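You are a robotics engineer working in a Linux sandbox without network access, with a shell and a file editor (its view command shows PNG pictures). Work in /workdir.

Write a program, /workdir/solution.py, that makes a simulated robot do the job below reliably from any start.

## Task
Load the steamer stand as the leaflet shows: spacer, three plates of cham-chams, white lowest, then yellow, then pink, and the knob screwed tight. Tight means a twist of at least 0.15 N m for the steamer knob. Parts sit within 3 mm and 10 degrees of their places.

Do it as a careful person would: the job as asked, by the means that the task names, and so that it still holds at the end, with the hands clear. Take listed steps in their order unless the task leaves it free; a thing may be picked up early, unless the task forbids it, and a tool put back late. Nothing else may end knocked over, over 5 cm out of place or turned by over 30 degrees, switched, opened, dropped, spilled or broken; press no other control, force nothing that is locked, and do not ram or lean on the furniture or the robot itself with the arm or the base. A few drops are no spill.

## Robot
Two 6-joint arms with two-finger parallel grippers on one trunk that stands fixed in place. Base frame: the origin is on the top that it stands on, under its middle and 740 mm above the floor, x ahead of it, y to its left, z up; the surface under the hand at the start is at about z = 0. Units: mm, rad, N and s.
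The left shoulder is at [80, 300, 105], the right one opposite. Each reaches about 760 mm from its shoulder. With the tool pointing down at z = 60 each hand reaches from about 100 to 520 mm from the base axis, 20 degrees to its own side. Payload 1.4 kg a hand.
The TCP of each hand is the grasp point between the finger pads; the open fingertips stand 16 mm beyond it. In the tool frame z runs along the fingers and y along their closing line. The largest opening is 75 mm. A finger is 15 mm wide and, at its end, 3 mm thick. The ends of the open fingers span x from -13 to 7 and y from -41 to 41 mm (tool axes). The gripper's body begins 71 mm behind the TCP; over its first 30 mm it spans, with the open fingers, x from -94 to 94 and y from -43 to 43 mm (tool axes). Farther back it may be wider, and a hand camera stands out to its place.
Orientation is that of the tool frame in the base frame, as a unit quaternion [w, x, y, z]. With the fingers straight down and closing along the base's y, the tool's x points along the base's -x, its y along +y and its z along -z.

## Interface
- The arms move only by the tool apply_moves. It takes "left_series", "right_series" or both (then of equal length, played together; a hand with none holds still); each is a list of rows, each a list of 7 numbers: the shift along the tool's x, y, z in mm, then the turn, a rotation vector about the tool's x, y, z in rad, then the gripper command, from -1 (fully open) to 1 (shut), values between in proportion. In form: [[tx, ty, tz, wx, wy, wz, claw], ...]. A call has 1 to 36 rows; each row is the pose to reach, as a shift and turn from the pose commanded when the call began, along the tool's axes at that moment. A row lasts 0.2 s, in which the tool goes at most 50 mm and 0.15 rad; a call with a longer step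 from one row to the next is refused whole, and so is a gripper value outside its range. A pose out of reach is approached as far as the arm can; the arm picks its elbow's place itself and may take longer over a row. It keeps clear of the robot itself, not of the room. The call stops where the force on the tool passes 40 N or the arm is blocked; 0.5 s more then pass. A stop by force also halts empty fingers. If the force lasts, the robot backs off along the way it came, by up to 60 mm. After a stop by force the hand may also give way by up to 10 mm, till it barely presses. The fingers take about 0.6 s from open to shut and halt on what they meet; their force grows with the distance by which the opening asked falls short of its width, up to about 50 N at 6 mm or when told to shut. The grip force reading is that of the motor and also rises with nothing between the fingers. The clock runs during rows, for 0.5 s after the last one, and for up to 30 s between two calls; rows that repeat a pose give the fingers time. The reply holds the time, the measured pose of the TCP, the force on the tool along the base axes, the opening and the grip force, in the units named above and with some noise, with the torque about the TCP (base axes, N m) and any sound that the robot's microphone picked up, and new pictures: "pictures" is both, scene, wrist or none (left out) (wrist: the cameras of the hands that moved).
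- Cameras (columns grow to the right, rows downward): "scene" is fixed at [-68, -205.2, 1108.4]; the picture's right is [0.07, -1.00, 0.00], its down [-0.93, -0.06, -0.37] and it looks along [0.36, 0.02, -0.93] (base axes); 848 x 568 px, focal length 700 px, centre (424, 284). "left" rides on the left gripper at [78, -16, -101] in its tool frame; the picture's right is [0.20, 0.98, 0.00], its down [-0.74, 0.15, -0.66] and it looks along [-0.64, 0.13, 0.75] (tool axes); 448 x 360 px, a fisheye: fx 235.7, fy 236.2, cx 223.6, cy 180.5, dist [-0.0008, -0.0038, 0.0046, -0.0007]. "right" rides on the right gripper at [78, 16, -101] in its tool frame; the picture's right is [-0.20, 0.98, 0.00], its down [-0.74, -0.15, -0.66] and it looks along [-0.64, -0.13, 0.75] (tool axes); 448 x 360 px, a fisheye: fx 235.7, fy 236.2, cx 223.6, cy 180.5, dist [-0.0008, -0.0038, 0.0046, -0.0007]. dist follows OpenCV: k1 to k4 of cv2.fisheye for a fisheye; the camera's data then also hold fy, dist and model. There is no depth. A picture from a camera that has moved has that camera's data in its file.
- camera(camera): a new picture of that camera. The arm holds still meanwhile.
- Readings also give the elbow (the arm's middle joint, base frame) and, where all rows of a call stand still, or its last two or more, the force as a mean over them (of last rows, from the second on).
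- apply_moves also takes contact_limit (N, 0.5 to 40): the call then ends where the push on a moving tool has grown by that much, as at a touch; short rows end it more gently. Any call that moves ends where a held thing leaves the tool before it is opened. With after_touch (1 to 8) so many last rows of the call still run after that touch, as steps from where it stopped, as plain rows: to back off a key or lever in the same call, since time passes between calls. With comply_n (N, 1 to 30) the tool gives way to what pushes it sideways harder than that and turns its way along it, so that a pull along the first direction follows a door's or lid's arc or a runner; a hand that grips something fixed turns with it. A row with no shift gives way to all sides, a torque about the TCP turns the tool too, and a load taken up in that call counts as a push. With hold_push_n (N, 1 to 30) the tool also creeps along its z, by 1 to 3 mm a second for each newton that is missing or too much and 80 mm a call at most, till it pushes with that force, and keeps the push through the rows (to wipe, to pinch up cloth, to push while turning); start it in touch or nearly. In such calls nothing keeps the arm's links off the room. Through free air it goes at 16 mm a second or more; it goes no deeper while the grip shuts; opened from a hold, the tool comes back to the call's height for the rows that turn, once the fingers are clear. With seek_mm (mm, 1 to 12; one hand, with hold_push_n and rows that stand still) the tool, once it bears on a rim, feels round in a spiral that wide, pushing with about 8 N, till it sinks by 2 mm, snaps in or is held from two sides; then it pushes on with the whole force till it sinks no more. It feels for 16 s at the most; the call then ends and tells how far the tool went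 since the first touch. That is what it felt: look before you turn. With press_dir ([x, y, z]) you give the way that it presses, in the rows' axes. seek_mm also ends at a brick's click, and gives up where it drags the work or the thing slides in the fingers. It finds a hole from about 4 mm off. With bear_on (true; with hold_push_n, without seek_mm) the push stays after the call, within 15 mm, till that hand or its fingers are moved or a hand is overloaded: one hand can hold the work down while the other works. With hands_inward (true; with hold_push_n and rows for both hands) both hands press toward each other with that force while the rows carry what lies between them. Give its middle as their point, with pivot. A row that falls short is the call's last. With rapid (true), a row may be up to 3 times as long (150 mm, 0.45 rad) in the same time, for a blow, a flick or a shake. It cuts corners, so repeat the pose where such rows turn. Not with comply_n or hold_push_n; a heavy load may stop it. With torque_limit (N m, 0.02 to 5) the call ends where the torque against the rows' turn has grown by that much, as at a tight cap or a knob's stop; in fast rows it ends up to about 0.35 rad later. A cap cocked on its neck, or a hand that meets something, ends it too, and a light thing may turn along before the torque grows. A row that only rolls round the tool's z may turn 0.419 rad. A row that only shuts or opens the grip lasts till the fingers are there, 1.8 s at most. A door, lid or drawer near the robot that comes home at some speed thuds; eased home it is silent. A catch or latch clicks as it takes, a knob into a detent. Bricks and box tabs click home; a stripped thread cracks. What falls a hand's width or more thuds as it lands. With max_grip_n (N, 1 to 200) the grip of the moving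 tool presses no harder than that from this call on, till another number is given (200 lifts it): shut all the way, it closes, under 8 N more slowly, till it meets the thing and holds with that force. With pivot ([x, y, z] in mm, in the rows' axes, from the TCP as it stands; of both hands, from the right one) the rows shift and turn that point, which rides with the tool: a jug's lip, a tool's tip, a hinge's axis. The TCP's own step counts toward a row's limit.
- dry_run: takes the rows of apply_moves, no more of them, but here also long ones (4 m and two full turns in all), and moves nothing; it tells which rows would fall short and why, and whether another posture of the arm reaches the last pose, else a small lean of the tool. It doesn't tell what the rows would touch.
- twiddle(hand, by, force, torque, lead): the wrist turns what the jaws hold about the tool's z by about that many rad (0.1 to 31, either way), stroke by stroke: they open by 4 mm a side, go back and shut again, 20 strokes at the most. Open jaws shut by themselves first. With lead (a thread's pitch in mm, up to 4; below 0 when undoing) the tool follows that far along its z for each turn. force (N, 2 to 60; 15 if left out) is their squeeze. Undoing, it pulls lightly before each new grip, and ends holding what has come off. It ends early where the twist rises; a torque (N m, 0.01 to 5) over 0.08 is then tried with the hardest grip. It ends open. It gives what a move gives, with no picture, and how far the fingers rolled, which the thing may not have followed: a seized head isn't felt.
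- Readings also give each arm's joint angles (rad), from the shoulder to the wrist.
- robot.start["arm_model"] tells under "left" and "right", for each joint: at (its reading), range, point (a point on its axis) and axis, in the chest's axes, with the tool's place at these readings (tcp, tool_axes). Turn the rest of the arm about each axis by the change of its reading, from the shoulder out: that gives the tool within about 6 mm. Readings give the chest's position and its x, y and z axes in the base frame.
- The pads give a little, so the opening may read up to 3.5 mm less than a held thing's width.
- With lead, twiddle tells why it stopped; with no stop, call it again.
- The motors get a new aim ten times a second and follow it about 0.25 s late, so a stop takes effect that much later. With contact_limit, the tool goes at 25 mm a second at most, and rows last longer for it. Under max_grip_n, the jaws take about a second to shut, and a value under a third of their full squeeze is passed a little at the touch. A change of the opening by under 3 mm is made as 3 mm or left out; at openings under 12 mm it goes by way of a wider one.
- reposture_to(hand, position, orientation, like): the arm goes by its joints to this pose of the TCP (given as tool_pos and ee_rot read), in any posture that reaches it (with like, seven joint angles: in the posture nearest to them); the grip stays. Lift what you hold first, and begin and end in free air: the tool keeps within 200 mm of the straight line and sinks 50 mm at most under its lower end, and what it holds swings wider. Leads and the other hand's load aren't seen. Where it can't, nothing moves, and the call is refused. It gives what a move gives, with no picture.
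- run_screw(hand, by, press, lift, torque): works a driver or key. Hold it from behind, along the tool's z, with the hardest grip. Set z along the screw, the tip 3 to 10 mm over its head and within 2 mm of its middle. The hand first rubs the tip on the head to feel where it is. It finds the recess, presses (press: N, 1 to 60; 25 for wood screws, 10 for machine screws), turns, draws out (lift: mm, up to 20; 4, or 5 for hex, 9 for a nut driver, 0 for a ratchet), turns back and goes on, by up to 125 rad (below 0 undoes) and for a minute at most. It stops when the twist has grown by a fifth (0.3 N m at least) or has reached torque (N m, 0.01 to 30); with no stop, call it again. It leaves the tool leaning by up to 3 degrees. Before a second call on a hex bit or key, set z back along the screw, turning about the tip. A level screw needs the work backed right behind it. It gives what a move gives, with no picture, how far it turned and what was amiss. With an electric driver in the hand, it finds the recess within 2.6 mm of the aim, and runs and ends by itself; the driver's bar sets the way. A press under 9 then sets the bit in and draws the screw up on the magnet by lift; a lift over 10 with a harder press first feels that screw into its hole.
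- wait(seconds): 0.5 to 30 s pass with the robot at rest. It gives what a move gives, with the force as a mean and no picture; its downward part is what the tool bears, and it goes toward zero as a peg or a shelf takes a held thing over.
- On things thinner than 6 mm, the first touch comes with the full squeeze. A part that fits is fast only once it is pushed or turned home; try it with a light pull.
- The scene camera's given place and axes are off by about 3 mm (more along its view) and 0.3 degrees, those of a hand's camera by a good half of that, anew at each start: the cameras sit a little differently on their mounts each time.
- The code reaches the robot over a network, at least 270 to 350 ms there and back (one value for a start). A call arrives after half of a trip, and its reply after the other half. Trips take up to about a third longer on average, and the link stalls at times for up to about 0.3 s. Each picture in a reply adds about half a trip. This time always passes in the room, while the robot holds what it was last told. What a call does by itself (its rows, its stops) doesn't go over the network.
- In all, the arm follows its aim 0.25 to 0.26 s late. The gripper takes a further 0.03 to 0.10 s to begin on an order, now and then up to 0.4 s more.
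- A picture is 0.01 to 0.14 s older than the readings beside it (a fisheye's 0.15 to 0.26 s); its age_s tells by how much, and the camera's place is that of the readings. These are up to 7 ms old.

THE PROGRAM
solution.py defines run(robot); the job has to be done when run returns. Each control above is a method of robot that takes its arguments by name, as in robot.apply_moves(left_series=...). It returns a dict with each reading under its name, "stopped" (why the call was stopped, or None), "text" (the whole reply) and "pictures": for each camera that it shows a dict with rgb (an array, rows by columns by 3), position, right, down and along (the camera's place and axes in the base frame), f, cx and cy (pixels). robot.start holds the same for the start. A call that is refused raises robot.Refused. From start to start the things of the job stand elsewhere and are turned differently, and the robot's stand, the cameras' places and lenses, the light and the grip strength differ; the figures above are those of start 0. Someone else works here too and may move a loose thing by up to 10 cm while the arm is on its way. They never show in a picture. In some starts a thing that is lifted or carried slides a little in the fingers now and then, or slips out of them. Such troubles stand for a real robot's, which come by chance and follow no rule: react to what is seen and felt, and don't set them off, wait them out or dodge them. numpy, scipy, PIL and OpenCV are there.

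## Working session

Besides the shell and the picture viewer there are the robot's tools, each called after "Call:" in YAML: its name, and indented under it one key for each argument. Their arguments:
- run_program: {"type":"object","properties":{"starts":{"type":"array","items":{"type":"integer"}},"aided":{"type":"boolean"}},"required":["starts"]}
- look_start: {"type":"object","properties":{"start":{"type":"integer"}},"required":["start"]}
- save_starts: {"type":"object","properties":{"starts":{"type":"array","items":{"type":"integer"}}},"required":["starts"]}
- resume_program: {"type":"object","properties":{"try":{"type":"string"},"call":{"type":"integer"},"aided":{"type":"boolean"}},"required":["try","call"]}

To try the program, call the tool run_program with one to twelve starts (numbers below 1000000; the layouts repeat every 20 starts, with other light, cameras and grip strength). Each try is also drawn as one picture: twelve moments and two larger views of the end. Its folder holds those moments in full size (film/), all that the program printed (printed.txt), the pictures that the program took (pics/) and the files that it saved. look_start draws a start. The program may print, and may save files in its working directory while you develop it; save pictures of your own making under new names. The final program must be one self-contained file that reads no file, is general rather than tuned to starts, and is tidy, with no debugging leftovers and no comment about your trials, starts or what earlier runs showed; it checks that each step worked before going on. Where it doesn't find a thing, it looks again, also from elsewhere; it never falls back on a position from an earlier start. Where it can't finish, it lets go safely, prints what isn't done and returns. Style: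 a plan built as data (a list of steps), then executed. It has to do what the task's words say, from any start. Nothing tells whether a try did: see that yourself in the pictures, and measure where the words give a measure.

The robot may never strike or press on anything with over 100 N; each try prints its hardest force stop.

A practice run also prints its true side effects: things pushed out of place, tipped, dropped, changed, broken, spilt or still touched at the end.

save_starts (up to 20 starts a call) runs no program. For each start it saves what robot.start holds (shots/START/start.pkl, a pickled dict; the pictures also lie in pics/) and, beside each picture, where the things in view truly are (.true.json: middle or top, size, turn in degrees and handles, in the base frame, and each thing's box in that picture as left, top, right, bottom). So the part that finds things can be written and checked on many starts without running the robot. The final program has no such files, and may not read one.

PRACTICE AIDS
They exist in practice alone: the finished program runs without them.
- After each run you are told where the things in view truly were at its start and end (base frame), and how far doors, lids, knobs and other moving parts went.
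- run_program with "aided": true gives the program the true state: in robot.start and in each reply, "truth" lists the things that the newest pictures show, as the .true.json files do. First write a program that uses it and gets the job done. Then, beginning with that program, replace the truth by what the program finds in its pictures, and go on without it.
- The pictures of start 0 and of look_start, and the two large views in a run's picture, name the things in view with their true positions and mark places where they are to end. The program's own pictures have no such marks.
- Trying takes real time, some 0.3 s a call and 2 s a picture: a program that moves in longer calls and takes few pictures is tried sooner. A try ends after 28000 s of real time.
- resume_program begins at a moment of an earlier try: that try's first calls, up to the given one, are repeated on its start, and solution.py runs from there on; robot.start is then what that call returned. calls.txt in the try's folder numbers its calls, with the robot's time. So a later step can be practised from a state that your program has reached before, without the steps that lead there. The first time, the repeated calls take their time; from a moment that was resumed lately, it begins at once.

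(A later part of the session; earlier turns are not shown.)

View /workdir/dev/v/a.png

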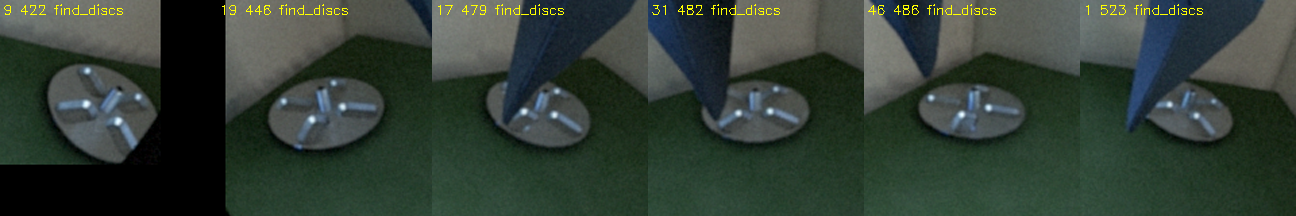

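```bash
cd /workdir/dev; wc -l src/*.py; cat build.py ed.py
```

```text
   203 src/a_kin.py
   181 src/b_room.py
   359 src/c_arm.py
   205 src/d_view.py
   205 src/e_parts.py
   259 src/f_find.py
   173 src/g_survey.py
   200 src/h_choose.py
   341 src/i_job.py
    40 src/z_run.py
  2166 total
import glob,sys
src=''.join(open(f).read() for f in sorted(glob.glob('/workdir/dev/src/*.py')))
open('/workdir/dev/core.py','w').write(src)
open('/workdir/solution.py','w').write(src+''.join('\n'+(open('/workdir/dev/'+f).read() if f.endswith('.py') else f+'\n') for f in sys.argv[1:]))
def sub(f,a,b,n=1):
    s=open('/workdir/dev/src/'+f).read(); assert s.count(a)>=1,(f,a); assert n==0 or s.count(a)==1,('many',f,a); open('/workdir/dev/src/'+f,'w').write(s.replace(a,b))
def between(f,a,z,b):
    s=open('/workdir/dev/src/'+f).read(); i=s.index(a); j=s.index(z,i) if z else len(s); open('/workdir/dev/src/'+f,'w').write(s[:i]+b+s[j:])
```

```bash
cd /workdir/dev; cat src/a_kin.py src/b_room.py
```

```text
import copy
import math
from collections import namedtuple

import cv2
import numpy as np
from scipy import ndimage
from scipy.sparse.csgraph import dijkstra
from scipy.spatial.transform import Rotation

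rad = np.radians
norm = np.linalg.norm
UP = np.array([0.0, 0.0, 1.0])
QUARTER = math.pi / 2


class Setback(Exception):
    """A step did not work, but may at another attempt."""


class Stuck(Exception):
    """The job cannot be carried on."""


# ---------------------------------------------------------------- poses (most take arrays of them)

def rot(vector):
    return Rotation.from_rotvec(np.array(vector, float)).as_matrix()


def spin(axis, angle):
    R = np.zeros(np.shape(angle) + (3, 3))
    i, j = (axis + 1) % 3, (axis + 2) % 3
    R[..., axis, axis] = 1
    R[..., i, i] = R[..., j, j] = np.cos(angle)
    R[..., j, i] = np.sin(angle)
    R[..., i, j] = -R[..., j, i]
    return R


def pose(position=(0, 0, 0), axes=np.eye(3)):
    T = np.zeros(np.broadcast_shapes(np.shape(position)[:-1], axes.shape[:-2]) + (4, 4))
    T[..., :3, :3], T[..., :3, 3], T[..., 3, 3] = axes, position, 1
    return T


def inverse(T):
    back = np.swapaxes(T[..., :3, :3], -1, -2)
    return pose(-(back @ T[..., :3, 3:])[..., 0], back)


def carry(T, points):
    return np.asarray(points, float) @ np.swapaxes(T[..., :3, :3], -1, -2) + (
        T[:3, 3] if T.ndim == 2 else T[..., None, :3, 3])


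def shifted(T, by):
    return pose(T[..., :3, 3] + by, T[..., :3, :3])


def upright(position, yaw=0.0):
    return pose(position, spin(2, yaw))


def nudged(T, by):
    """T shifted by by[:3] and turned about its own origin by the rotation vector by[3:]."""
    return pose(T[..., :3, 3] + by[..., :3], rot(by[..., 3:]) @ T[..., :3, :3])


def difference(A, B):
    """The nudge that takes B to A."""
    turn = A[..., :3, :3] @ np.swapaxes(B[..., :3, :3], -1, -2)
    return np.concatenate([A[..., :3, 3] - B[..., :3, 3], Rotation.from_matrix(turn).as_rotvec()], -1)


def yaw_of(T):
    return np.arctan2(T[..., 1, 0], T[..., 0, 0])


def lean_of(T):
    return math.acos(np.clip(T[2, 2], -1, 1))


def wrap(angle, period=2 * math.pi):
    return (angle + period / 2) % period - period / 2


def flat(angle):
    return np.stack([np.cos(angle), np.sin(angle), 0.0 * angle], -1)


def unit(vectors):
    return vectors / (norm(vectors, axis=-1, keepdims=True) + 1e-12)


def gap(a, b):
    return norm(np.asarray(a)[..., :2] - np.asarray(b)[..., :2], axis=-1)


def grid(*values):
    return np.stack(np.meshgrid(*values, indexing="ij"), -1).reshape(-1, len(values)).astype(float)


def circle(radius, height, count):
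    outward = flat(np.arange(count) * 2 * math.pi / count)
    return radius * outward + height * UP, outward


def hand_axes(heading, tilt, bank=0.0):
    """Fingers down, tipped toward `heading` by `tilt`; the closing line dips by `bank`."""
    return spin(2, heading) @ spin(0, bank) @ spin(1, -tilt) @ np.diag([-1.0, 1.0, -1.0])


# ---------------------------------------------------------------- the arm's geometry

FOOT = {"left": np.array([60.0, 300.0, 105.0]), "right": np.array([60.0, -300.0, 105.0])}
LINKS = np.array([[20, 0, 0], [0, 0, 264], [245, 0, 60], [73.9, 0, 0], [0, 0, 0], [166.4, 0, -44]])
AXES = (2, 1, 1, 1, 2, 0)
FLANGE = np.array([[0, 0, 1], [0, 1, 0], [-1, 0, 0]], float)
LOWEST = np.array([-2.5, -1.45, -1.02, -1.5, -1.5, -2.03])
HIGHEST = np.array([2.5, 2.0, 1.40, 1.52, 1.5, 2.03])
ALONG_THE_ARM = np.array([1.5, 1.75, 2, 2.25, 2.5, 2.75, 3, 3.5])


def chain(foot, q):
    """The tool's pose, and each joint's place and axis."""
    p, R = np.broadcast_to(foot[:3, 3], q.shape[:-1] + (3,)), foot[:3, :3]
    places, axes = [], []
    for k, (axis, link) in enumerate(zip(AXES, LINKS)):
        R = R @ spin(axis, q[..., k])
        places.append(p)
        axes.append(R[..., axis])
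        p = p + R @ link
    return pose(p, R @ FLANGE), np.stack(places, -2), np.stack(axes, -2)


def joints_for(foot, T):
    """Joint angles with the elbow up; NaN where the arm is too short."""
    T = inverse(foot) @ T
    wrist = T[..., :3, 3] - LINKS[5, 0] * T[..., :3, 2] + LINKS[5, 2] * T[..., :3, 0]
    swing = np.arctan2(wrist[..., 1], wrist[..., 0])
    M = spin(2, -swing) @ T[..., :3, :3] @ FLANGE.T
    pitch = wrap(np.arctan2(-M[..., 2, 0], M[..., 0, 0]) - QUARTER) + QUARTER
    out = np.hypot(wrist[..., 0], wrist[..., 1]) - LINKS[0, 0] - LINKS[3, 0] * np.cos(pitch)
    high = wrist[..., 2] + LINKS[3, 0] * np.sin(pitch)
    upper, fore, span = LINKS[1, 2], norm(LINKS[2]), np.hypot(out, high)
    span = np.where((span > 30) & (span < upper + fore), span, np.nan)
    shoulder = np.arctan2(out, high) - np.arccos((upper**2 + span**2 - fore**2) / (2 * upper * span))
    elbow = (math.pi - np.arccos((upper**2 + fore**2 - span**2) / (2 * upper * fore))
             - math.atan2(LINKS[2, 0], LINKS[2, 2]))
    return np.stack([swing, shoulder, elbow, pitch - shoulder - elbow,
                     np.arcsin(np.clip(M[..., 1, 0], -1, 1)), np.arctan2(-M[..., 1, 2], M[..., 1, 1])], -1)


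def gravity_torques(q, load):
    """What each joint bears (N m), with `load` kg at the tool."""
    T, places, axes = chain(np.eye(4), q)
    p, x, z = np.moveaxis(places, -2, 0), T[..., :3, 0], T[..., :3, 2]
    weights = [(1, 1.47, (p[1] + p[2]) / 2), (2, 0.98, (p[2] + p[3]) / 2), (3, 0.47, 0.3 * p[3] + 0.7 * p[4]),
               (4, 0.40, p[4] + 15 * z), (5, 0.55, p[4] + 85 * z + 4 * x), (5, np.array(load)[..., None], T[..., :3, 3])]
    return sum(9.81 * mass * levers(centre, places, axes) * (np.arange(6) <= k) for k, mass, centre in weights)


def levers(point, places, axes):
    """The torque at each joint (N m) of one newton that pulls straight down at the point."""
    return np.cross(point[..., None, :] - places, axes)[..., 2] / 1000


def hand_spheres(side, opening):
    """The gripper and its camera as spheres (x, y, z, radius) in the tool frame."""
    spheres, outward = [], -1 if side == "left" else 1
    for z in (14.5, 10.5, 5.5, 0, -8, -18, -30, -42):
        r = np.interp(z, (-50, -5, 16), (15, 3.5, 1.4))
        back, front = -6 - 1.27 * (16 - z) + 1.3 * r, 7.5 - r
        spare = np.interp(z, (-40, 5), (4, 0))
        for x in np.linspace(back, front, 2 + int((front - back) / max(1.8 * r, 5))):
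            spheres += [(x, sign * (opening / 2 + r), z, r + spare) for sign in (1, -1)]
    spheres += [(x, y, -72, 21) for x in (-78, -55, -31, -8) for y in (-28, 0, 28)]
    spheres += [(-44, 0, z, 37) for z in (-105, -135, -166)]
    spheres += [(x, outward * 0.13 * (x + 44), -113, 13) for x in (0, 15, 30, 45, 60)]
    return np.array(spheres + [(85, outward * 17, -109, 23)])


def link_spheres(places):
    """The upper arm, forearm and wrist as spheres: their centres and radii."""
    k, share = ALONG_THE_ARM.astype(int), ALONG_THE_ARM[:, None] % 1
    return places[..., k, :] * (1 - share) + places[..., k + 1, :] * share, np.full(len(k), 45.0)


def outside(across, along):
    """Signed distance from a corner, given the distances from its two sides."""
    return np.hypot(np.maximum(across, 0), np.maximum(along, 0)) + np.minimum(np.maximum(across, along), 0)


def from_segment(points, a, b):
    share = np.clip(((points - a) * (b - a)).sum(-1) / ((b - a)**2).sum(-1), 0, 1)
    return norm(points - a - share[..., None] * (b - a), axis=-1)


def from_foot(points, side):
    """The distance from an arm's post and from the plate that it stands on."""
    x, y, z = np.moveaxis(np.abs(points - FOOT[side] * (1, 1, 0)), -1, 0)
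    return np.minimum(outside(np.hypot(x, y) - 45, z - 150), outside(outside(x - 36, y - 100), z - 20))


# ---------------------------------------------------------------- the things and the room

PLATE_RIM, PLATE_TOP, POCKET_FLOOR, POCKET_OUT, HUB_HEIGHT = 80.0, 10.2, 3.2, 46.0, 40.0
BASE_RIM, SPACER_SEAT, ROD_TOP, STUD_TOP = 60.0, 11.0, 152.0, 168.0
SLEEVE_RADIUS, SPACER_HEIGHT, BORE_HALF = 9.0, 24.0, 4.2
KNOB_RADIUS, KNOB_HEIGHT = 16.0, 32.0
SWEET_HALVES = np.array([23.0, 12.0, 10.0])
BOARD_HALF, BOARD_TOP = 120.0, 12.0

# The ways a cham-cham can lie, as rolls about its length, and the height of its middle in each.
ROLLS, ROLL_HEIGHTS = rad([0, 47, -47, 90]), np.array([10.0, 11.7, 11.7, 12.0])

# Each kind as cylinders (radius, bottom, top) about its own z; a cham-cham is a capsule about its x.
CYLINDERS = {
    "stand": [(BASE_RIM, 0, 9), (5.7, 0, STUD_TOP)],
    "plate": [(PLATE_RIM, 0, PLATE_TOP), (SLEEVE_RADIUS, 0, HUB_HEIGHT)],
    "spacer": [(SLEEVE_RADIUS, 0, SPACER_HEIGHT)],
    "knob": [(KNOB_RADIUS, 0, KNOB_HEIGHT)],
    "stack": [(PLATE_RIM, 33, 140), (KNOB_RADIUS, 0, 190)],
}


def turned(*rings):
    """Points on a round part, from rings of (radius, height)."""
    return np.vstack([circle(radius, height, 36)[0] for radius, height in rings])


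def sweet_cloud():
    """Points on a cham-cham, a blunt ellipsoid."""
    along, around = grid(np.linspace(-QUARTER, QUARTER, 29), np.arange(28) * math.pi / 14).T
    way = np.c_[np.sin(along), np.cos(along) * np.cos(around), np.cos(along) * np.sin(around)]
    return way / norm(np.c_[way[:, 0], norm(way[:, 1:], 2.3, axis=1)], 2.5, axis=1)[:, None] * SWEET_HALVES


CLOUDS = {
    "sweet": sweet_cloud(),
    "spacer": turned((SLEEVE_RADIUS, 0), (SLEEVE_RADIUS, SPACER_HEIGHT)),
    "knob": turned((13, 16), (15.6, 18.5), (15.6, 29), (13, KNOB_HEIGHT)),
    "neck": turned((9.8, 0), (9.8, 16)),
}


class Landmark:
    """A place where something rests for a while; sightings of it also calibrate the arms."""

    def __init__(self, T, height=0.0, doubt=0.2):
        self.place, self.height, self.doubt = np.array([*T[:2, 3], height, yaw_of(T)]), height, doubt

    @property
    def T(self):
        return upright(self.place[:3], self.place[3])


class Thing:
    """It rests at its `mark`, or is held, or sits at its `seat` in the stand's frame (`seats`: as measured)."""

    def __init__(self, kind, T, colour=None):
        self.kind, self.colour, self.T = kind, colour, T
        self.mark, self.seat, self.seats = None, None, []
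        self.bed, self.askew, self.votes = 0.0, False, np.zeros(len(ROLLS))

    def __str__(self):
        return f"{self.colour} cham-cham" if self.colour else self.kind

    @property
    def at(self):
        return self.T[:3, 3]

    @property
    def stacked(self):
        return self.seat is not None

    @property
    def roll(self):
        return 0.0 if self.askew else ROLLS[self.votes.argmax()]

    @property
    def roll_is_sure(self):
        return np.diff(np.sort(self.votes))[-1] >= 12

    def distance(self, points):
        x, y, z = np.moveaxis(carry(inverse(self.T), points), -1, 0)
        if self.kind == "sweet":
            return np.sqrt(np.maximum(np.abs(x) - 11, 0)**2 + y**2 + (1.15 * z)**2) - 12
        if self.kind == "board":
            return outside(outside(np.abs(x) - BOARD_HALF, np.abs(y) - BOARD_HALF), z - BOARD_TOP + 4)
        out = np.hypot(x, y)
        return np.min([outside(out - r, np.maximum(low - z, z - high)) for r, low, high in CYLINDERS[self.kind]], 0)

    def parts(self):
        """The convex clouds of points that make it up."""
        if self.kind == "sweet":
            return [carry(self.T, CLOUDS["sweet"][::5])]
        return [carry(self.T, turned((r, low), (r, high))) for r, low, high in CYLINDERS.get(self.kind, ())]

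    def spheres(self):
        if self.kind == "sweet":
            return np.array([(x, 0, 0, 11) for x in (-12, 0, 12)], float)
        r, low, high = CYLINDERS[self.kind][-1]
        core = [(0, 0, z, r + 1) for z in np.arange(low + r, high, r)]
        r, low, high = CYLINDERS[self.kind][0]
        disc = [(*(out * flat(a))[:2], high / 2, 7) for out in np.arange(r - 6, 20, -18)
                for a in np.linspace(0, 2 * math.pi, int(out / 2.5), endpoint=False)]
        return np.array(core + disc, float)


class Room:
    """What the arms must keep clear of: the things, the walls, low clutter and upright cards."""

    CELL, CLUTTER, FAR = 4.0, 50.0, 505.0
    SPOTS = grid(np.arange(-100, 800, CELL), np.arange(-900, 1000, CELL), [0]).reshape(225, 475, 3)

    def __init__(self):
        self.things, self.arms, self.found_at = [], [], []
        self.left_wall, self.back_wall = 420.0, 740.0
        by_a_foot = np.min([gap(self.SPOTS, foot) for foot in FOOT.values()], 0) < 130
        self.heights = np.where(by_a_foot, 0, STUD_TOP + 4)
        self.to_cards = self.FAR - self.SPOTS[..., 0]

    def all(self, kind, colour=None):
        return [t for t in self.things if t.kind == kind and colour in (None, t.colour)]

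    def one(self, kind):
        return next(iter(self.all(kind)), None)

    def loose(self, kind=None, colour=None):
        return [t for t in self.things if t.kind not in ("stand", "board") and t.mark
                and kind in (None, t.kind) and colour in (None, t.colour)]

    def stacked(self, kind, colour=None):
        return [t for t in self.all(kind, colour) if t.stacked]

    @property
    def top(self):
        return max(self.stacked("plate"), key=lambda plate: plate.seat[2, 3], default=None)

    @property
    def next_seat(self):
        """The height at which the next part will sit on the rod."""
        return SPACER_SEAT + SPACER_HEIGHT * len(self.stacked("spacer")) + HUB_HEIGHT * len(self.stacked("plate"))

    def off_board(self, points):
        """How far outside the board's edge the points lie."""
        if not (board := self.one("board")):
            return np.full(np.shape(points)[:-1], 999.0)
        return outside(*np.moveaxis(np.abs(carry(inverse(board.T), points))[..., :2] - BOARD_HALF, -1, 0))

    def lay(self, thing):
        """Work out what a resting thing lies on, and so how high it is."""
        off = self.off_board(carry(thing.T, [(0, 0, 0), (-12, 0, 0), (12, 0, 0)]))
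        thing.bed = BOARD_TOP * (off[0] < -4)
        thing.askew = thing.kind == "sweet" and off[0] >= -4 and off.min() < 17
        height = thing.bed + (ROLL_HEIGHTS[thing.votes.argmax()] if thing.kind == "sweet" else 0)
        thing.mark.height, thing.mark.doubt = (13.0, 3.0) if thing.askew else (height, 0.5 if thing.kind == "sweet" else 0.2)

    def put(self, thing, T):
        thing.T, thing.seat, thing.mark = T, None, Landmark(T, T[2, 3])
        self.lay(thing)

    def stack(self, thing, seat):
        thing.T, thing.seat, thing.mark = self.one("stand").T @ seat, seat, None

    def cells(self, points):
        index = np.round((points - self.SPOTS[0, 0]) / self.CELL).astype(int)
        return tuple(np.clip(index[..., k], 0, self.SPOTS.shape[k] - 1) for k in (0, 1))

    def clearance(self, points, radii, skip=(), floor=0.0):
        """The least gap between each set of spheres and the room. The cards lean back."""
        x, y, z = np.moveaxis(points, -1, 0)
        ground = self.heights[self.cells(points)]
        cards = np.maximum(self.to_cards[self.cells(points - z[..., None] * (0.2, 0, 0))], z - 280)
        free = np.min([z - floor, self.left_wall - y, self.back_wall - x, np.hypot(x, y) - 55,
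                       np.where(ground > 0, z - ground, 99), cards], 0)
        low, high = points.reshape(-1, 3).min(0), points.reshape(-1, 3).max(0)
        for thing in self.things:
            reach = 80 + {"board": 170, "stand": 170, "stack": 190, "plate": 80}.get(thing.kind, 32)
            if thing not in skip and (thing.at > low - reach).all() and (thing.at < high + reach).all():
                free = np.minimum(free, thing.distance(points))
        return (free - radii).min(-1)
```

```bash
cd /workdir/dev; cat src/c_arm.py
```

```text
# ---------------------------------------------------------------- an arm

# How an arm differs from its readings: joint zeros, shift and tilt of its foot, shift and turn of its
# camera, and the flex per N m of the four joints that bear weight. What is usual, and how far it strays.
ZERO, FOOT_SHIFT, FOOT_TILT, EYE_SHIFT, EYE_TURN, FLEX = (
    slice(a, b) for a, b in ((0, 6), (6, 9), (9, 11), (11, 14), (14, 17), (17, 21)))
USUAL = np.r_[np.zeros(6), 0, 0, -2, rad([0, -0.9]), np.zeros(6), rad([0.065, 0.1, 0.3, 0.5])]
STRAY = np.r_[rad([0.7, 0.7, 0.9, 3, 2, 4]), 15, 10, 6, rad([0.3, 0.4]), 1.5, 1.5, 1.5, rad([0.15] * 3),
              rad([0.02, 0.06, 0.12, 0.2])]
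SWING_PLAY, WRIST_PLAY, DEAD_BAND = rad(0.125), rad(0.07), rad(0.45)
MASS = {"plate": 0.1, "stand": 0.3}
WIDEST, TRAVEL_FLOOR, TRAVEL_GAP = 75.0, 36.0, 10.0
FOLDED = rad([0, -38, -5, 78, 0, 0])
JOINT_REACH = np.array([400, 350, 300, 200, 170, 110.0])
STIFFNESS = np.array([80, 80, 80, 10, 10, 10.0])
FRICTION, FRICTION_PER_TORQUE, LEAD_GAIN = rad([0.28, 0.12, 0.08, 0.14, 0.16, 0.16]), rad(0.025), 2.5


def camera_of(picture):
    u, _, vt = np.linalg.svd(np.array([picture["right"], picture["down"], picture["along"]], float).T)
    return pose(picture["position"], u @ vt)


def eased(count):
    """Shares of a way that start and end gently."""
    t = np.arange(1, count + 1) / count
    return t - 0.12 * np.sin(2 * math.pi * t)


class Arm:
    """Moves one arm. Poses and joint angles are the true ones, as far as the calibration knows them."""

    def __init__(self, robot, side, room):
        self.robot, self.side, self.room = robot, side, room
        self.errors = USUAL.copy()
        self.held, self.hold = None, None
        self.width, self.squeeze = WIDEST, 200
        self.rng = np.random.default_rng(0)
        self.note(robot.start)
        self.aim, self.swing = self.read, self.motors[0]
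        self.first_motors, self.parked, self.barred = self.motors, False, []
        self.told_eye = inverse(self.read) @ camera_of(robot.start["pictures"][side])

    # -- from readings to the truth and back

    def note(self, reply):
        w, x, y, z = reply[f"{self.side}_ee_rot"]
        self.reply, self.opening = reply, reply[f"{self.side}_opening"]
        self.read = pose(reply[f"{self.side}_tool_pos"], Rotation.from_quat([x, y, z, w]).as_matrix())
        self.motors = joints_for(pose(FOOT[self.side]), self.read)

    @property
    def foot(self):
        return pose(FOOT[self.side] + self.errors[FOOT_SHIFT], rot([*self.errors[FOOT_TILT], 0]))

    @property
    def eye(self):
        return nudged(self.told_eye, np.r_[self.errors[EYE_SHIFT], self.errors[EYE_TURN]])

    @property
    def load(self):
        return MASS.get(self.held.kind, 0.02) if self.held else 0.0

    @property
    def state(self):
        return self.motors, np.clip(self.swing - self.motors[0], -SWING_PLAY, SWING_PLAY), self.load

    def give(self, q, load):
        """By how much the links lie beyond the motors' readings, and the torques that cause it."""
        torques = gravity_torques(q, load)
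        give = np.zeros_like(q) + self.errors[ZERO]
        give[..., 1:5] += self.errors[FLEX] * torques[..., 1:5]
        give[..., 3:5] += WRIST_PLAY * np.tanh(torques[..., 3:5] / 0.05)
        return give, torques

    def joints(self, motors, slack, load):
        give, torques = self.give(motors + self.errors[ZERO], load)
        return motors + give + np.multiply.outer(slack, np.eye(6)[0]), torques

    @property
    def q(self):
        return self.joints(*self.state)[0]

    @property
    def T(self):
        return chain(self.foot, self.q)[0]

    def reach(self, T):
        return joints_for(self.foot, T)

    def leeway(self, q):
        """How far the joints are from their limits; negative where they can't get there."""
        zero = self.errors[ZERO]
        least = np.minimum(q - LOWEST - np.maximum(zero, 0), HIGHEST + np.minimum(zero + 0.02, zero) - q)
        return np.nan_to_num(np.minimum(least, HIGHEST + 0.03 - q).min(-1), nan=-1.0)

    # -- keeping clear

    def spheres(self, q, opening, cargo=None):
        T, places, _ = chain(self.foot, q)
        hand = hand_spheres(self.side, opening)
        if cargo:
            shape = cargo[0].spheres()
            hand = np.vstack([hand, np.c_[carry(cargo[1], shape[:, :3]), shape[:, 3]]])
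        links, radii = link_spheres(places)
        return np.concatenate([carry(T, hand[:, :3]), links], -2), np.r_[hand[:, 3], radii], places

    def clearance(self, q, opening=None, skip=(), floor=0.0, cargo=None):
        """The least gap to the room, -99 where out of reach. The robot keeps clear of itself by a wide
        margin, so gaps to its own parts count a quarter, as do those to postures that it has refused."""
        q = np.atleast_2d(q)
        free, valid = np.full(len(q), -99.0), self.leeway(q) > 0
        if not valid.any():
            return free
        points, radii, places = self.spheres(q[valid], self.opening if opening is None else opening, cargo)
        hand, other = slice(-len(ALONG_THE_ARM)), next(arm for arm in self.room.arms if arm is not self)
        own = [from_segment(points[:, hand], places[:, 1:2], places[:, 2:3]) - radii[hand] - 34,
               from_foot(points[:, hand], self.side) - radii[hand], from_foot(points, other.side) - radii]
        theirs, sizes, _ = other.spheres(FOLDED, WIDEST)
        own += [norm(points[:, radii > 12] - centre, axis=-1) - radii[radii > 12] - size - 15
                for centre, size in zip(theirs, sizes) if size > 16]
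        own += [norm((q[valid, None] - refused) * JOINT_REACH, axis=-1) - 30 for refused in self.barred]
        free[valid] = np.minimum(self.room.clearance(points, radii, (*skip, self.held), floor),
                                 np.hstack(own).min(1) / 4)
        return free

    def travel_clearance(self, q):
        return self.clearance(q, floor=TRAVEL_FLOOR, cargo=self.held and (self.held, self.hold))

    def route(self, goal):
        """Joint angles to pass through on a clear way to the goal (a lazy road map)."""
        start = self.q
        start = np.where(self.leeway(start) > 0, start, self.inside(start))
        ends = self.travel_clearance(np.array([start, goal]))
        for count in (0, 120, 400):
            share = np.clip(self.rng.uniform(-0.8, 1.8, (count, 1)) + self.rng.normal(0, 0.25, (count, 6)), 0, 1)
            lift = self.rng.random((count, 1)) * (self.rng.random((count, 6)) * [1, -0.9, -0.9, 1, 0, 0]
                                                  - [0.5, 0, -0.2, 0.5, 0, 0])
            nodes = self.inside(start + share * (goal - start) + lift * (1 + count / 400))
            nodes = np.vstack([start, goal, nodes[self.travel_clearance(nodes) > TRAVEL_GAP + 3]])
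            lengths = norm((nodes[:, None] - nodes) * JOINT_REACH, axis=-1) + 30
            passed = set()
            for _ in range(300):
                before = dijkstra(lengths, indices=1, return_predecessors=True)[1]
                if before[0] < 0:
                    break
                way = [0]
                while way[-1] != 1:
                    way.append(before[way[-1]])
                for a, b in zip(way, way[1:]):
                    if (a, b) not in passed:
                        t = np.linspace(0, 1, 2 + int(lengths[a, b] / 12))
                        q = nodes[a] + t[:, None] * (nodes[b] - nodes[a])
                        from_ends = norm((q[:, None] - nodes[:2]) * JOINT_REACH, axis=-1)
                        needed = np.minimum((ends - 1.5 + 0.1 * from_ends).min(1), TRAVEL_GAP)
                        if (self.travel_clearance(q) < needed).any():
                            lengths[a, b] = lengths[b, a] = 0
                            break
                        passed.add((a, b))
                else:
                    return nodes[way]
        raise Setback(f"no clear way for the {self.side} arm")

    def inside(self, q):
        zero = self.errors[ZERO]
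        return np.clip(q, LOWEST + np.maximum(zero, 0) + 0.005, HIGHEST + np.minimum(zero, 0.03) - 0.005)

    # -- moving

    def send(self, path, push=0.0, **options):
        """Play true joint angles, a row each, pushing down with `push` N. Tells whether they were played out.
        The command leads each joint by what friction and play take up."""
        path = np.array(path)
        give, torques = self.give(path, self.load)
        bands = FRICTION + FRICTION_PER_TORQUE * np.abs(torques)
        lead, leads = -self.state[1] * np.eye(6)[0], []
        for step, band in zip(np.diff(path, axis=0, prepend=self.q[None]), bands):
            lead = np.clip(lead + LEAD_GAIN * step, -band, band)
            leads.append(lead)
        tools, places, axes = chain(self.foot, path)
        flex = levers(tools[:, :3, 3], places, axes) * (np.reshape(push, (-1, 1)) - 9.81 * self.load) / STIFFNESS
        return self.send_aims(chain(pose(FOOT[self.side]), path - give + leads + flex)[0], **options)

    def send_aims(self, aims, **options):
        steps, last, self.parked = [], self.aim, False
        for aim in aims:
            step = difference(aim, last)
            count = 1 + int(max(norm(step[:3]) / 48, norm(step[3:]) / 0.145))
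            steps += [nudged(last, step * (k + 1) / count) for k in range(count)]
            last = aim
        for first in range(0, len(steps), 36):
            part = np.array(steps[first:first + 36])
            claw = np.full(len(part), max(1 - 2 * self.width / WIDEST, -1))
            rows = np.c_[difference(inverse(self.aim) @ part, np.eye(4)), claw].tolist()
            reply = self.robot.apply_moves(**{f"{self.side}_series": rows}, max_grip_n=self.squeeze, **options)
            self.note(reply)
            self.aim = part[-1]
            if reply["stopped"] or "out of reach" in reply["text"]:
                self.take_stock()
                self.barred += [self.q] * (not reply["stopped"])
                return False
            for swing in joints_for(pose(FOOT[self.side]), part)[:, 0]:
                self.swing = np.clip(self.swing, swing - SWING_PLAY - DEAD_BAND, swing + SWING_PLAY + DEAD_BAND)
            self.swing = self.motors[0] + self.state[1]
        return True

    def take_stock(self):
        """After a move that was cut short, make the commanded pose the one where the hand is."""
        self.aim = self.read
        try:
            self.note(self.robot.reposture_to(hand=self.side, position=self.reply[f"{self.side}_tool_pos"],
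                                              orientation=self.reply[f"{self.side}_ee_rot"]))
        except self.robot.Refused:
            pass
        self.swing = self.motors[0] + self.state[1]

    def travel(self, T):
        self.travel_to(self.reach(T))

    def travel_to(self, goal):
        """Go to these joint angles; where the robot refuses one way, by another."""
        for _ in range(4):
            if self.leeway(goal) < 0 or any(norm((goal - q) * JOINT_REACH) < 30 for q in self.barred):
                raise Setback(f"a pose is out of the {self.side} arm's reach")
            way, path, refusals = self.route(goal), [], len(self.barred)
            for a, b in zip(way, way[1:]):
                tools = chain(self.foot, a + np.linspace(0, 1, 9)[:, None] * (b - a))[0]
                steps = norm(difference(tools[1:], tools[:-1]).reshape(-1, 2, 3), axis=2) / (27, 0.082)
                path += list(a + eased(2 + int(8 * steps.max()))[:, None] * (b - a))
            if self.send(path):
                return
            if len(self.barred) == refusals:
                break
        raise Setback(f"the {self.side} arm was held up on its way")

    def park(self):
        if not self.parked:
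            self.travel_to(FOLDED)
            self.parked = True

    def line(self, start, end, step):
        change = difference(end, start)
        count = 1 + int(max(norm(change[:3]), norm(change[3:]) * 150) / step)
        return self.reach(nudged(start, change * eased(count)[:, None]))

    def slide(self, T, step=8.0, start=None, **options):
        """Go straight to T, by about `step` mm a row."""
        path = self.line(self.T if start is None else start, T, step)
        if np.isnan(path).any():
            raise Setback(f"a straight move is out of the {self.side} arm's reach")
        return self.send(path, **options)

    def settle(self, T, within, tries):
        """Nudge the hand until it is truly at T. Returns the shift that is left."""
        goal = aim = self.reach(T)
        for attempt in range(tries + 1):
            miss = difference(T, self.T)
            if attempt == tries or np.isnan(goal).any() or norm(miss * [1, 1, 0.6, 30, 30, 20]) < within:
                return miss[:3]
            aim = aim + 0.15 * (goal - self.q)
            self.send([aim])

    def grip(self, width, squeeze=None, rows=2):
        """Set the opening (mm); with 0 the fingers shut on what is there with `squeeze` N."""
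        self.width, self.squeeze = width, squeeze or self.squeeze
        self.send_aims([self.aim] * rows)
        return self.opening

    def look(self):
        self.send_aims([self.aim], pictures="wrist")
        picture = self.reply["pictures"][self.side]
        axes = camera_of(picture)[:3, :3] @ self.told_eye[:3, :3].T
        self.motors = joints_for(pose(FOOT[self.side]), pose(self.read[:3, 3], axes))
        if self.held:
            self.held.T = self.T @ self.hold
        return View(picture, self)


# ---------------------------------------------------------------- calibration

Sighting = namedtuple("Sighting", "arm state mark seen weight height period")


class Calibration:
    """Fits both arms' errors and the landmarks' places to all sightings so far."""

    def __init__(self, arms):
        self.arms, self.sightings = arms, []

    def add(self, view, mark, T, spread, height, period):
        """`view` showed something at T, with that covariance, which sits `height` above the landmark."""
        spread = spread + np.diag(np.r_[0.3, 0.3, 0.3, rad([0.15, 0.15, 0.15])]**2)
        weight = np.linalg.cholesky(np.linalg.inv(spread)).T
        self.sightings.append(Sighting(view.arm, view.state, mark, inverse(view.T) @ T, weight, height, period))

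    @staticmethod
    def slopes(arm, states, seen=None):
        """Where poses in the arm's camera (else its tool) lie, and how that changes with each error."""
        q, torques = arm.joints(*map(np.array, zip(*states)))
        tool, places, axes = chain(arm.foot, q)
        T = tool if seen is None else tool @ arm.eye @ seen

        def turning(about, points):
            moved = np.cross(about, T[:, None, :3, 3] - points)
            return np.swapaxes(np.concatenate(np.broadcast_arrays(moved, about), -1), 1, 2)

        J = np.zeros((len(q), 6, len(USUAL)))
        J[..., ZERO] = turning(axes, places)
        J[..., FLEX] = J[..., 1:5] * torques[:, None, 1:5]
        J[:, :3, FOOT_SHIFT] = np.eye(3)
        J[..., FOOT_TILT] = turning(np.eye(3)[:2], places[:, :1])
        if seen is not None:
            J[:, :3, EYE_SHIFT] = tool[:, :3, :3]
            J[..., EYE_TURN] = turning(np.swapaxes(tool[:, :3, :3], 1, 2), (tool @ arm.eye)[:, None, :3, 3])
        return T, J

    def priors(self, arm):
        """Errors are near the usual, and small in the tool's place where the arm began."""
        T, J = self.slopes(arm, [(arm.first_motors, 0.0, 0.0)])
        off = T[0, :3, 3] - chain(pose(FOOT[arm.side]), arm.first_motors)[0][:3, 3]
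        return np.r_[(arm.errors - USUAL) / STRAY, off / 2.5], np.vstack([np.diag(1 / STRAY), J[0, :3] / 2.5])

    def misses(self, arm, sightings, tolerance):
        """The weighted misses of an arm's sightings, and their slopes by its errors and the landmark's place."""
        _, states, marks, seen, weight, heights, periods = zip(*sightings)
        T, J = self.slopes(arm, states, np.array(seen))
        places = np.array([mark.place for mark in marks])
        yaws = yaw_of(T) - wrap(yaw_of(T) - places[:, 3], np.array(periods))
        miss = np.array(weight) @ difference(T, upright(places[:, :3] + np.outer(heights, UP), yaws))[..., None]
        trust = 1 / np.sqrt(1 + (norm(miss, axis=1, keepdims=True) / tolerance)**2)
        J = np.concatenate([J, np.tile(-np.eye(6)[:, [0, 1, 2, 5]], (len(J), 1, 1))], -1)
        return trust * miss, trust * np.array(weight) @ J

    def solve(self, tolerances=(30, 4, 4)):
        n, marks = len(USUAL), list(dict.fromkeys(sighting.mark for sighting in self.sightings))
        column = {arm: np.arange(n) + n * k for k, arm in enumerate(self.arms)}
        column |= {mark: np.arange(4) + n * len(self.arms) + 4 * k for k, mark in enumerate(marks)}
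        size = n * len(self.arms) + 4 * len(marks)
        for tolerance in tolerances:
            normal, pull = 1e-6 * np.eye(size), np.zeros(size)
            for mark in marks:
                k = column[mark][2]
                normal[k, k], pull[k] = mark.doubt**-2, (mark.height - mark.place[2]) / mark.doubt**2
            for arm in self.arms:
                miss, J = self.priors(arm)
                normal[np.ix_(column[arm], column[arm])] += J.T @ J
                pull[column[arm]] -= J.T @ miss
                if sightings := [sighting for sighting in self.sightings if sighting.arm is arm]:
                    miss, J = self.misses(arm, sightings, tolerance)
                    columns = np.array([np.r_[column[arm], column[sighting.mark]] for sighting in sightings])
                    np.add.at(normal, (columns[:, :, None], columns[:, None]), np.swapaxes(J, 1, 2) @ J)
                    np.add.at(pull, columns, -(J * miss).sum(1))
            step = np.linalg.solve(normal, pull)
            for arm in self.arms:
                arm.errors += step[column[arm]]
            for mark in marks:
                mark.place += step[column[mark]]
```

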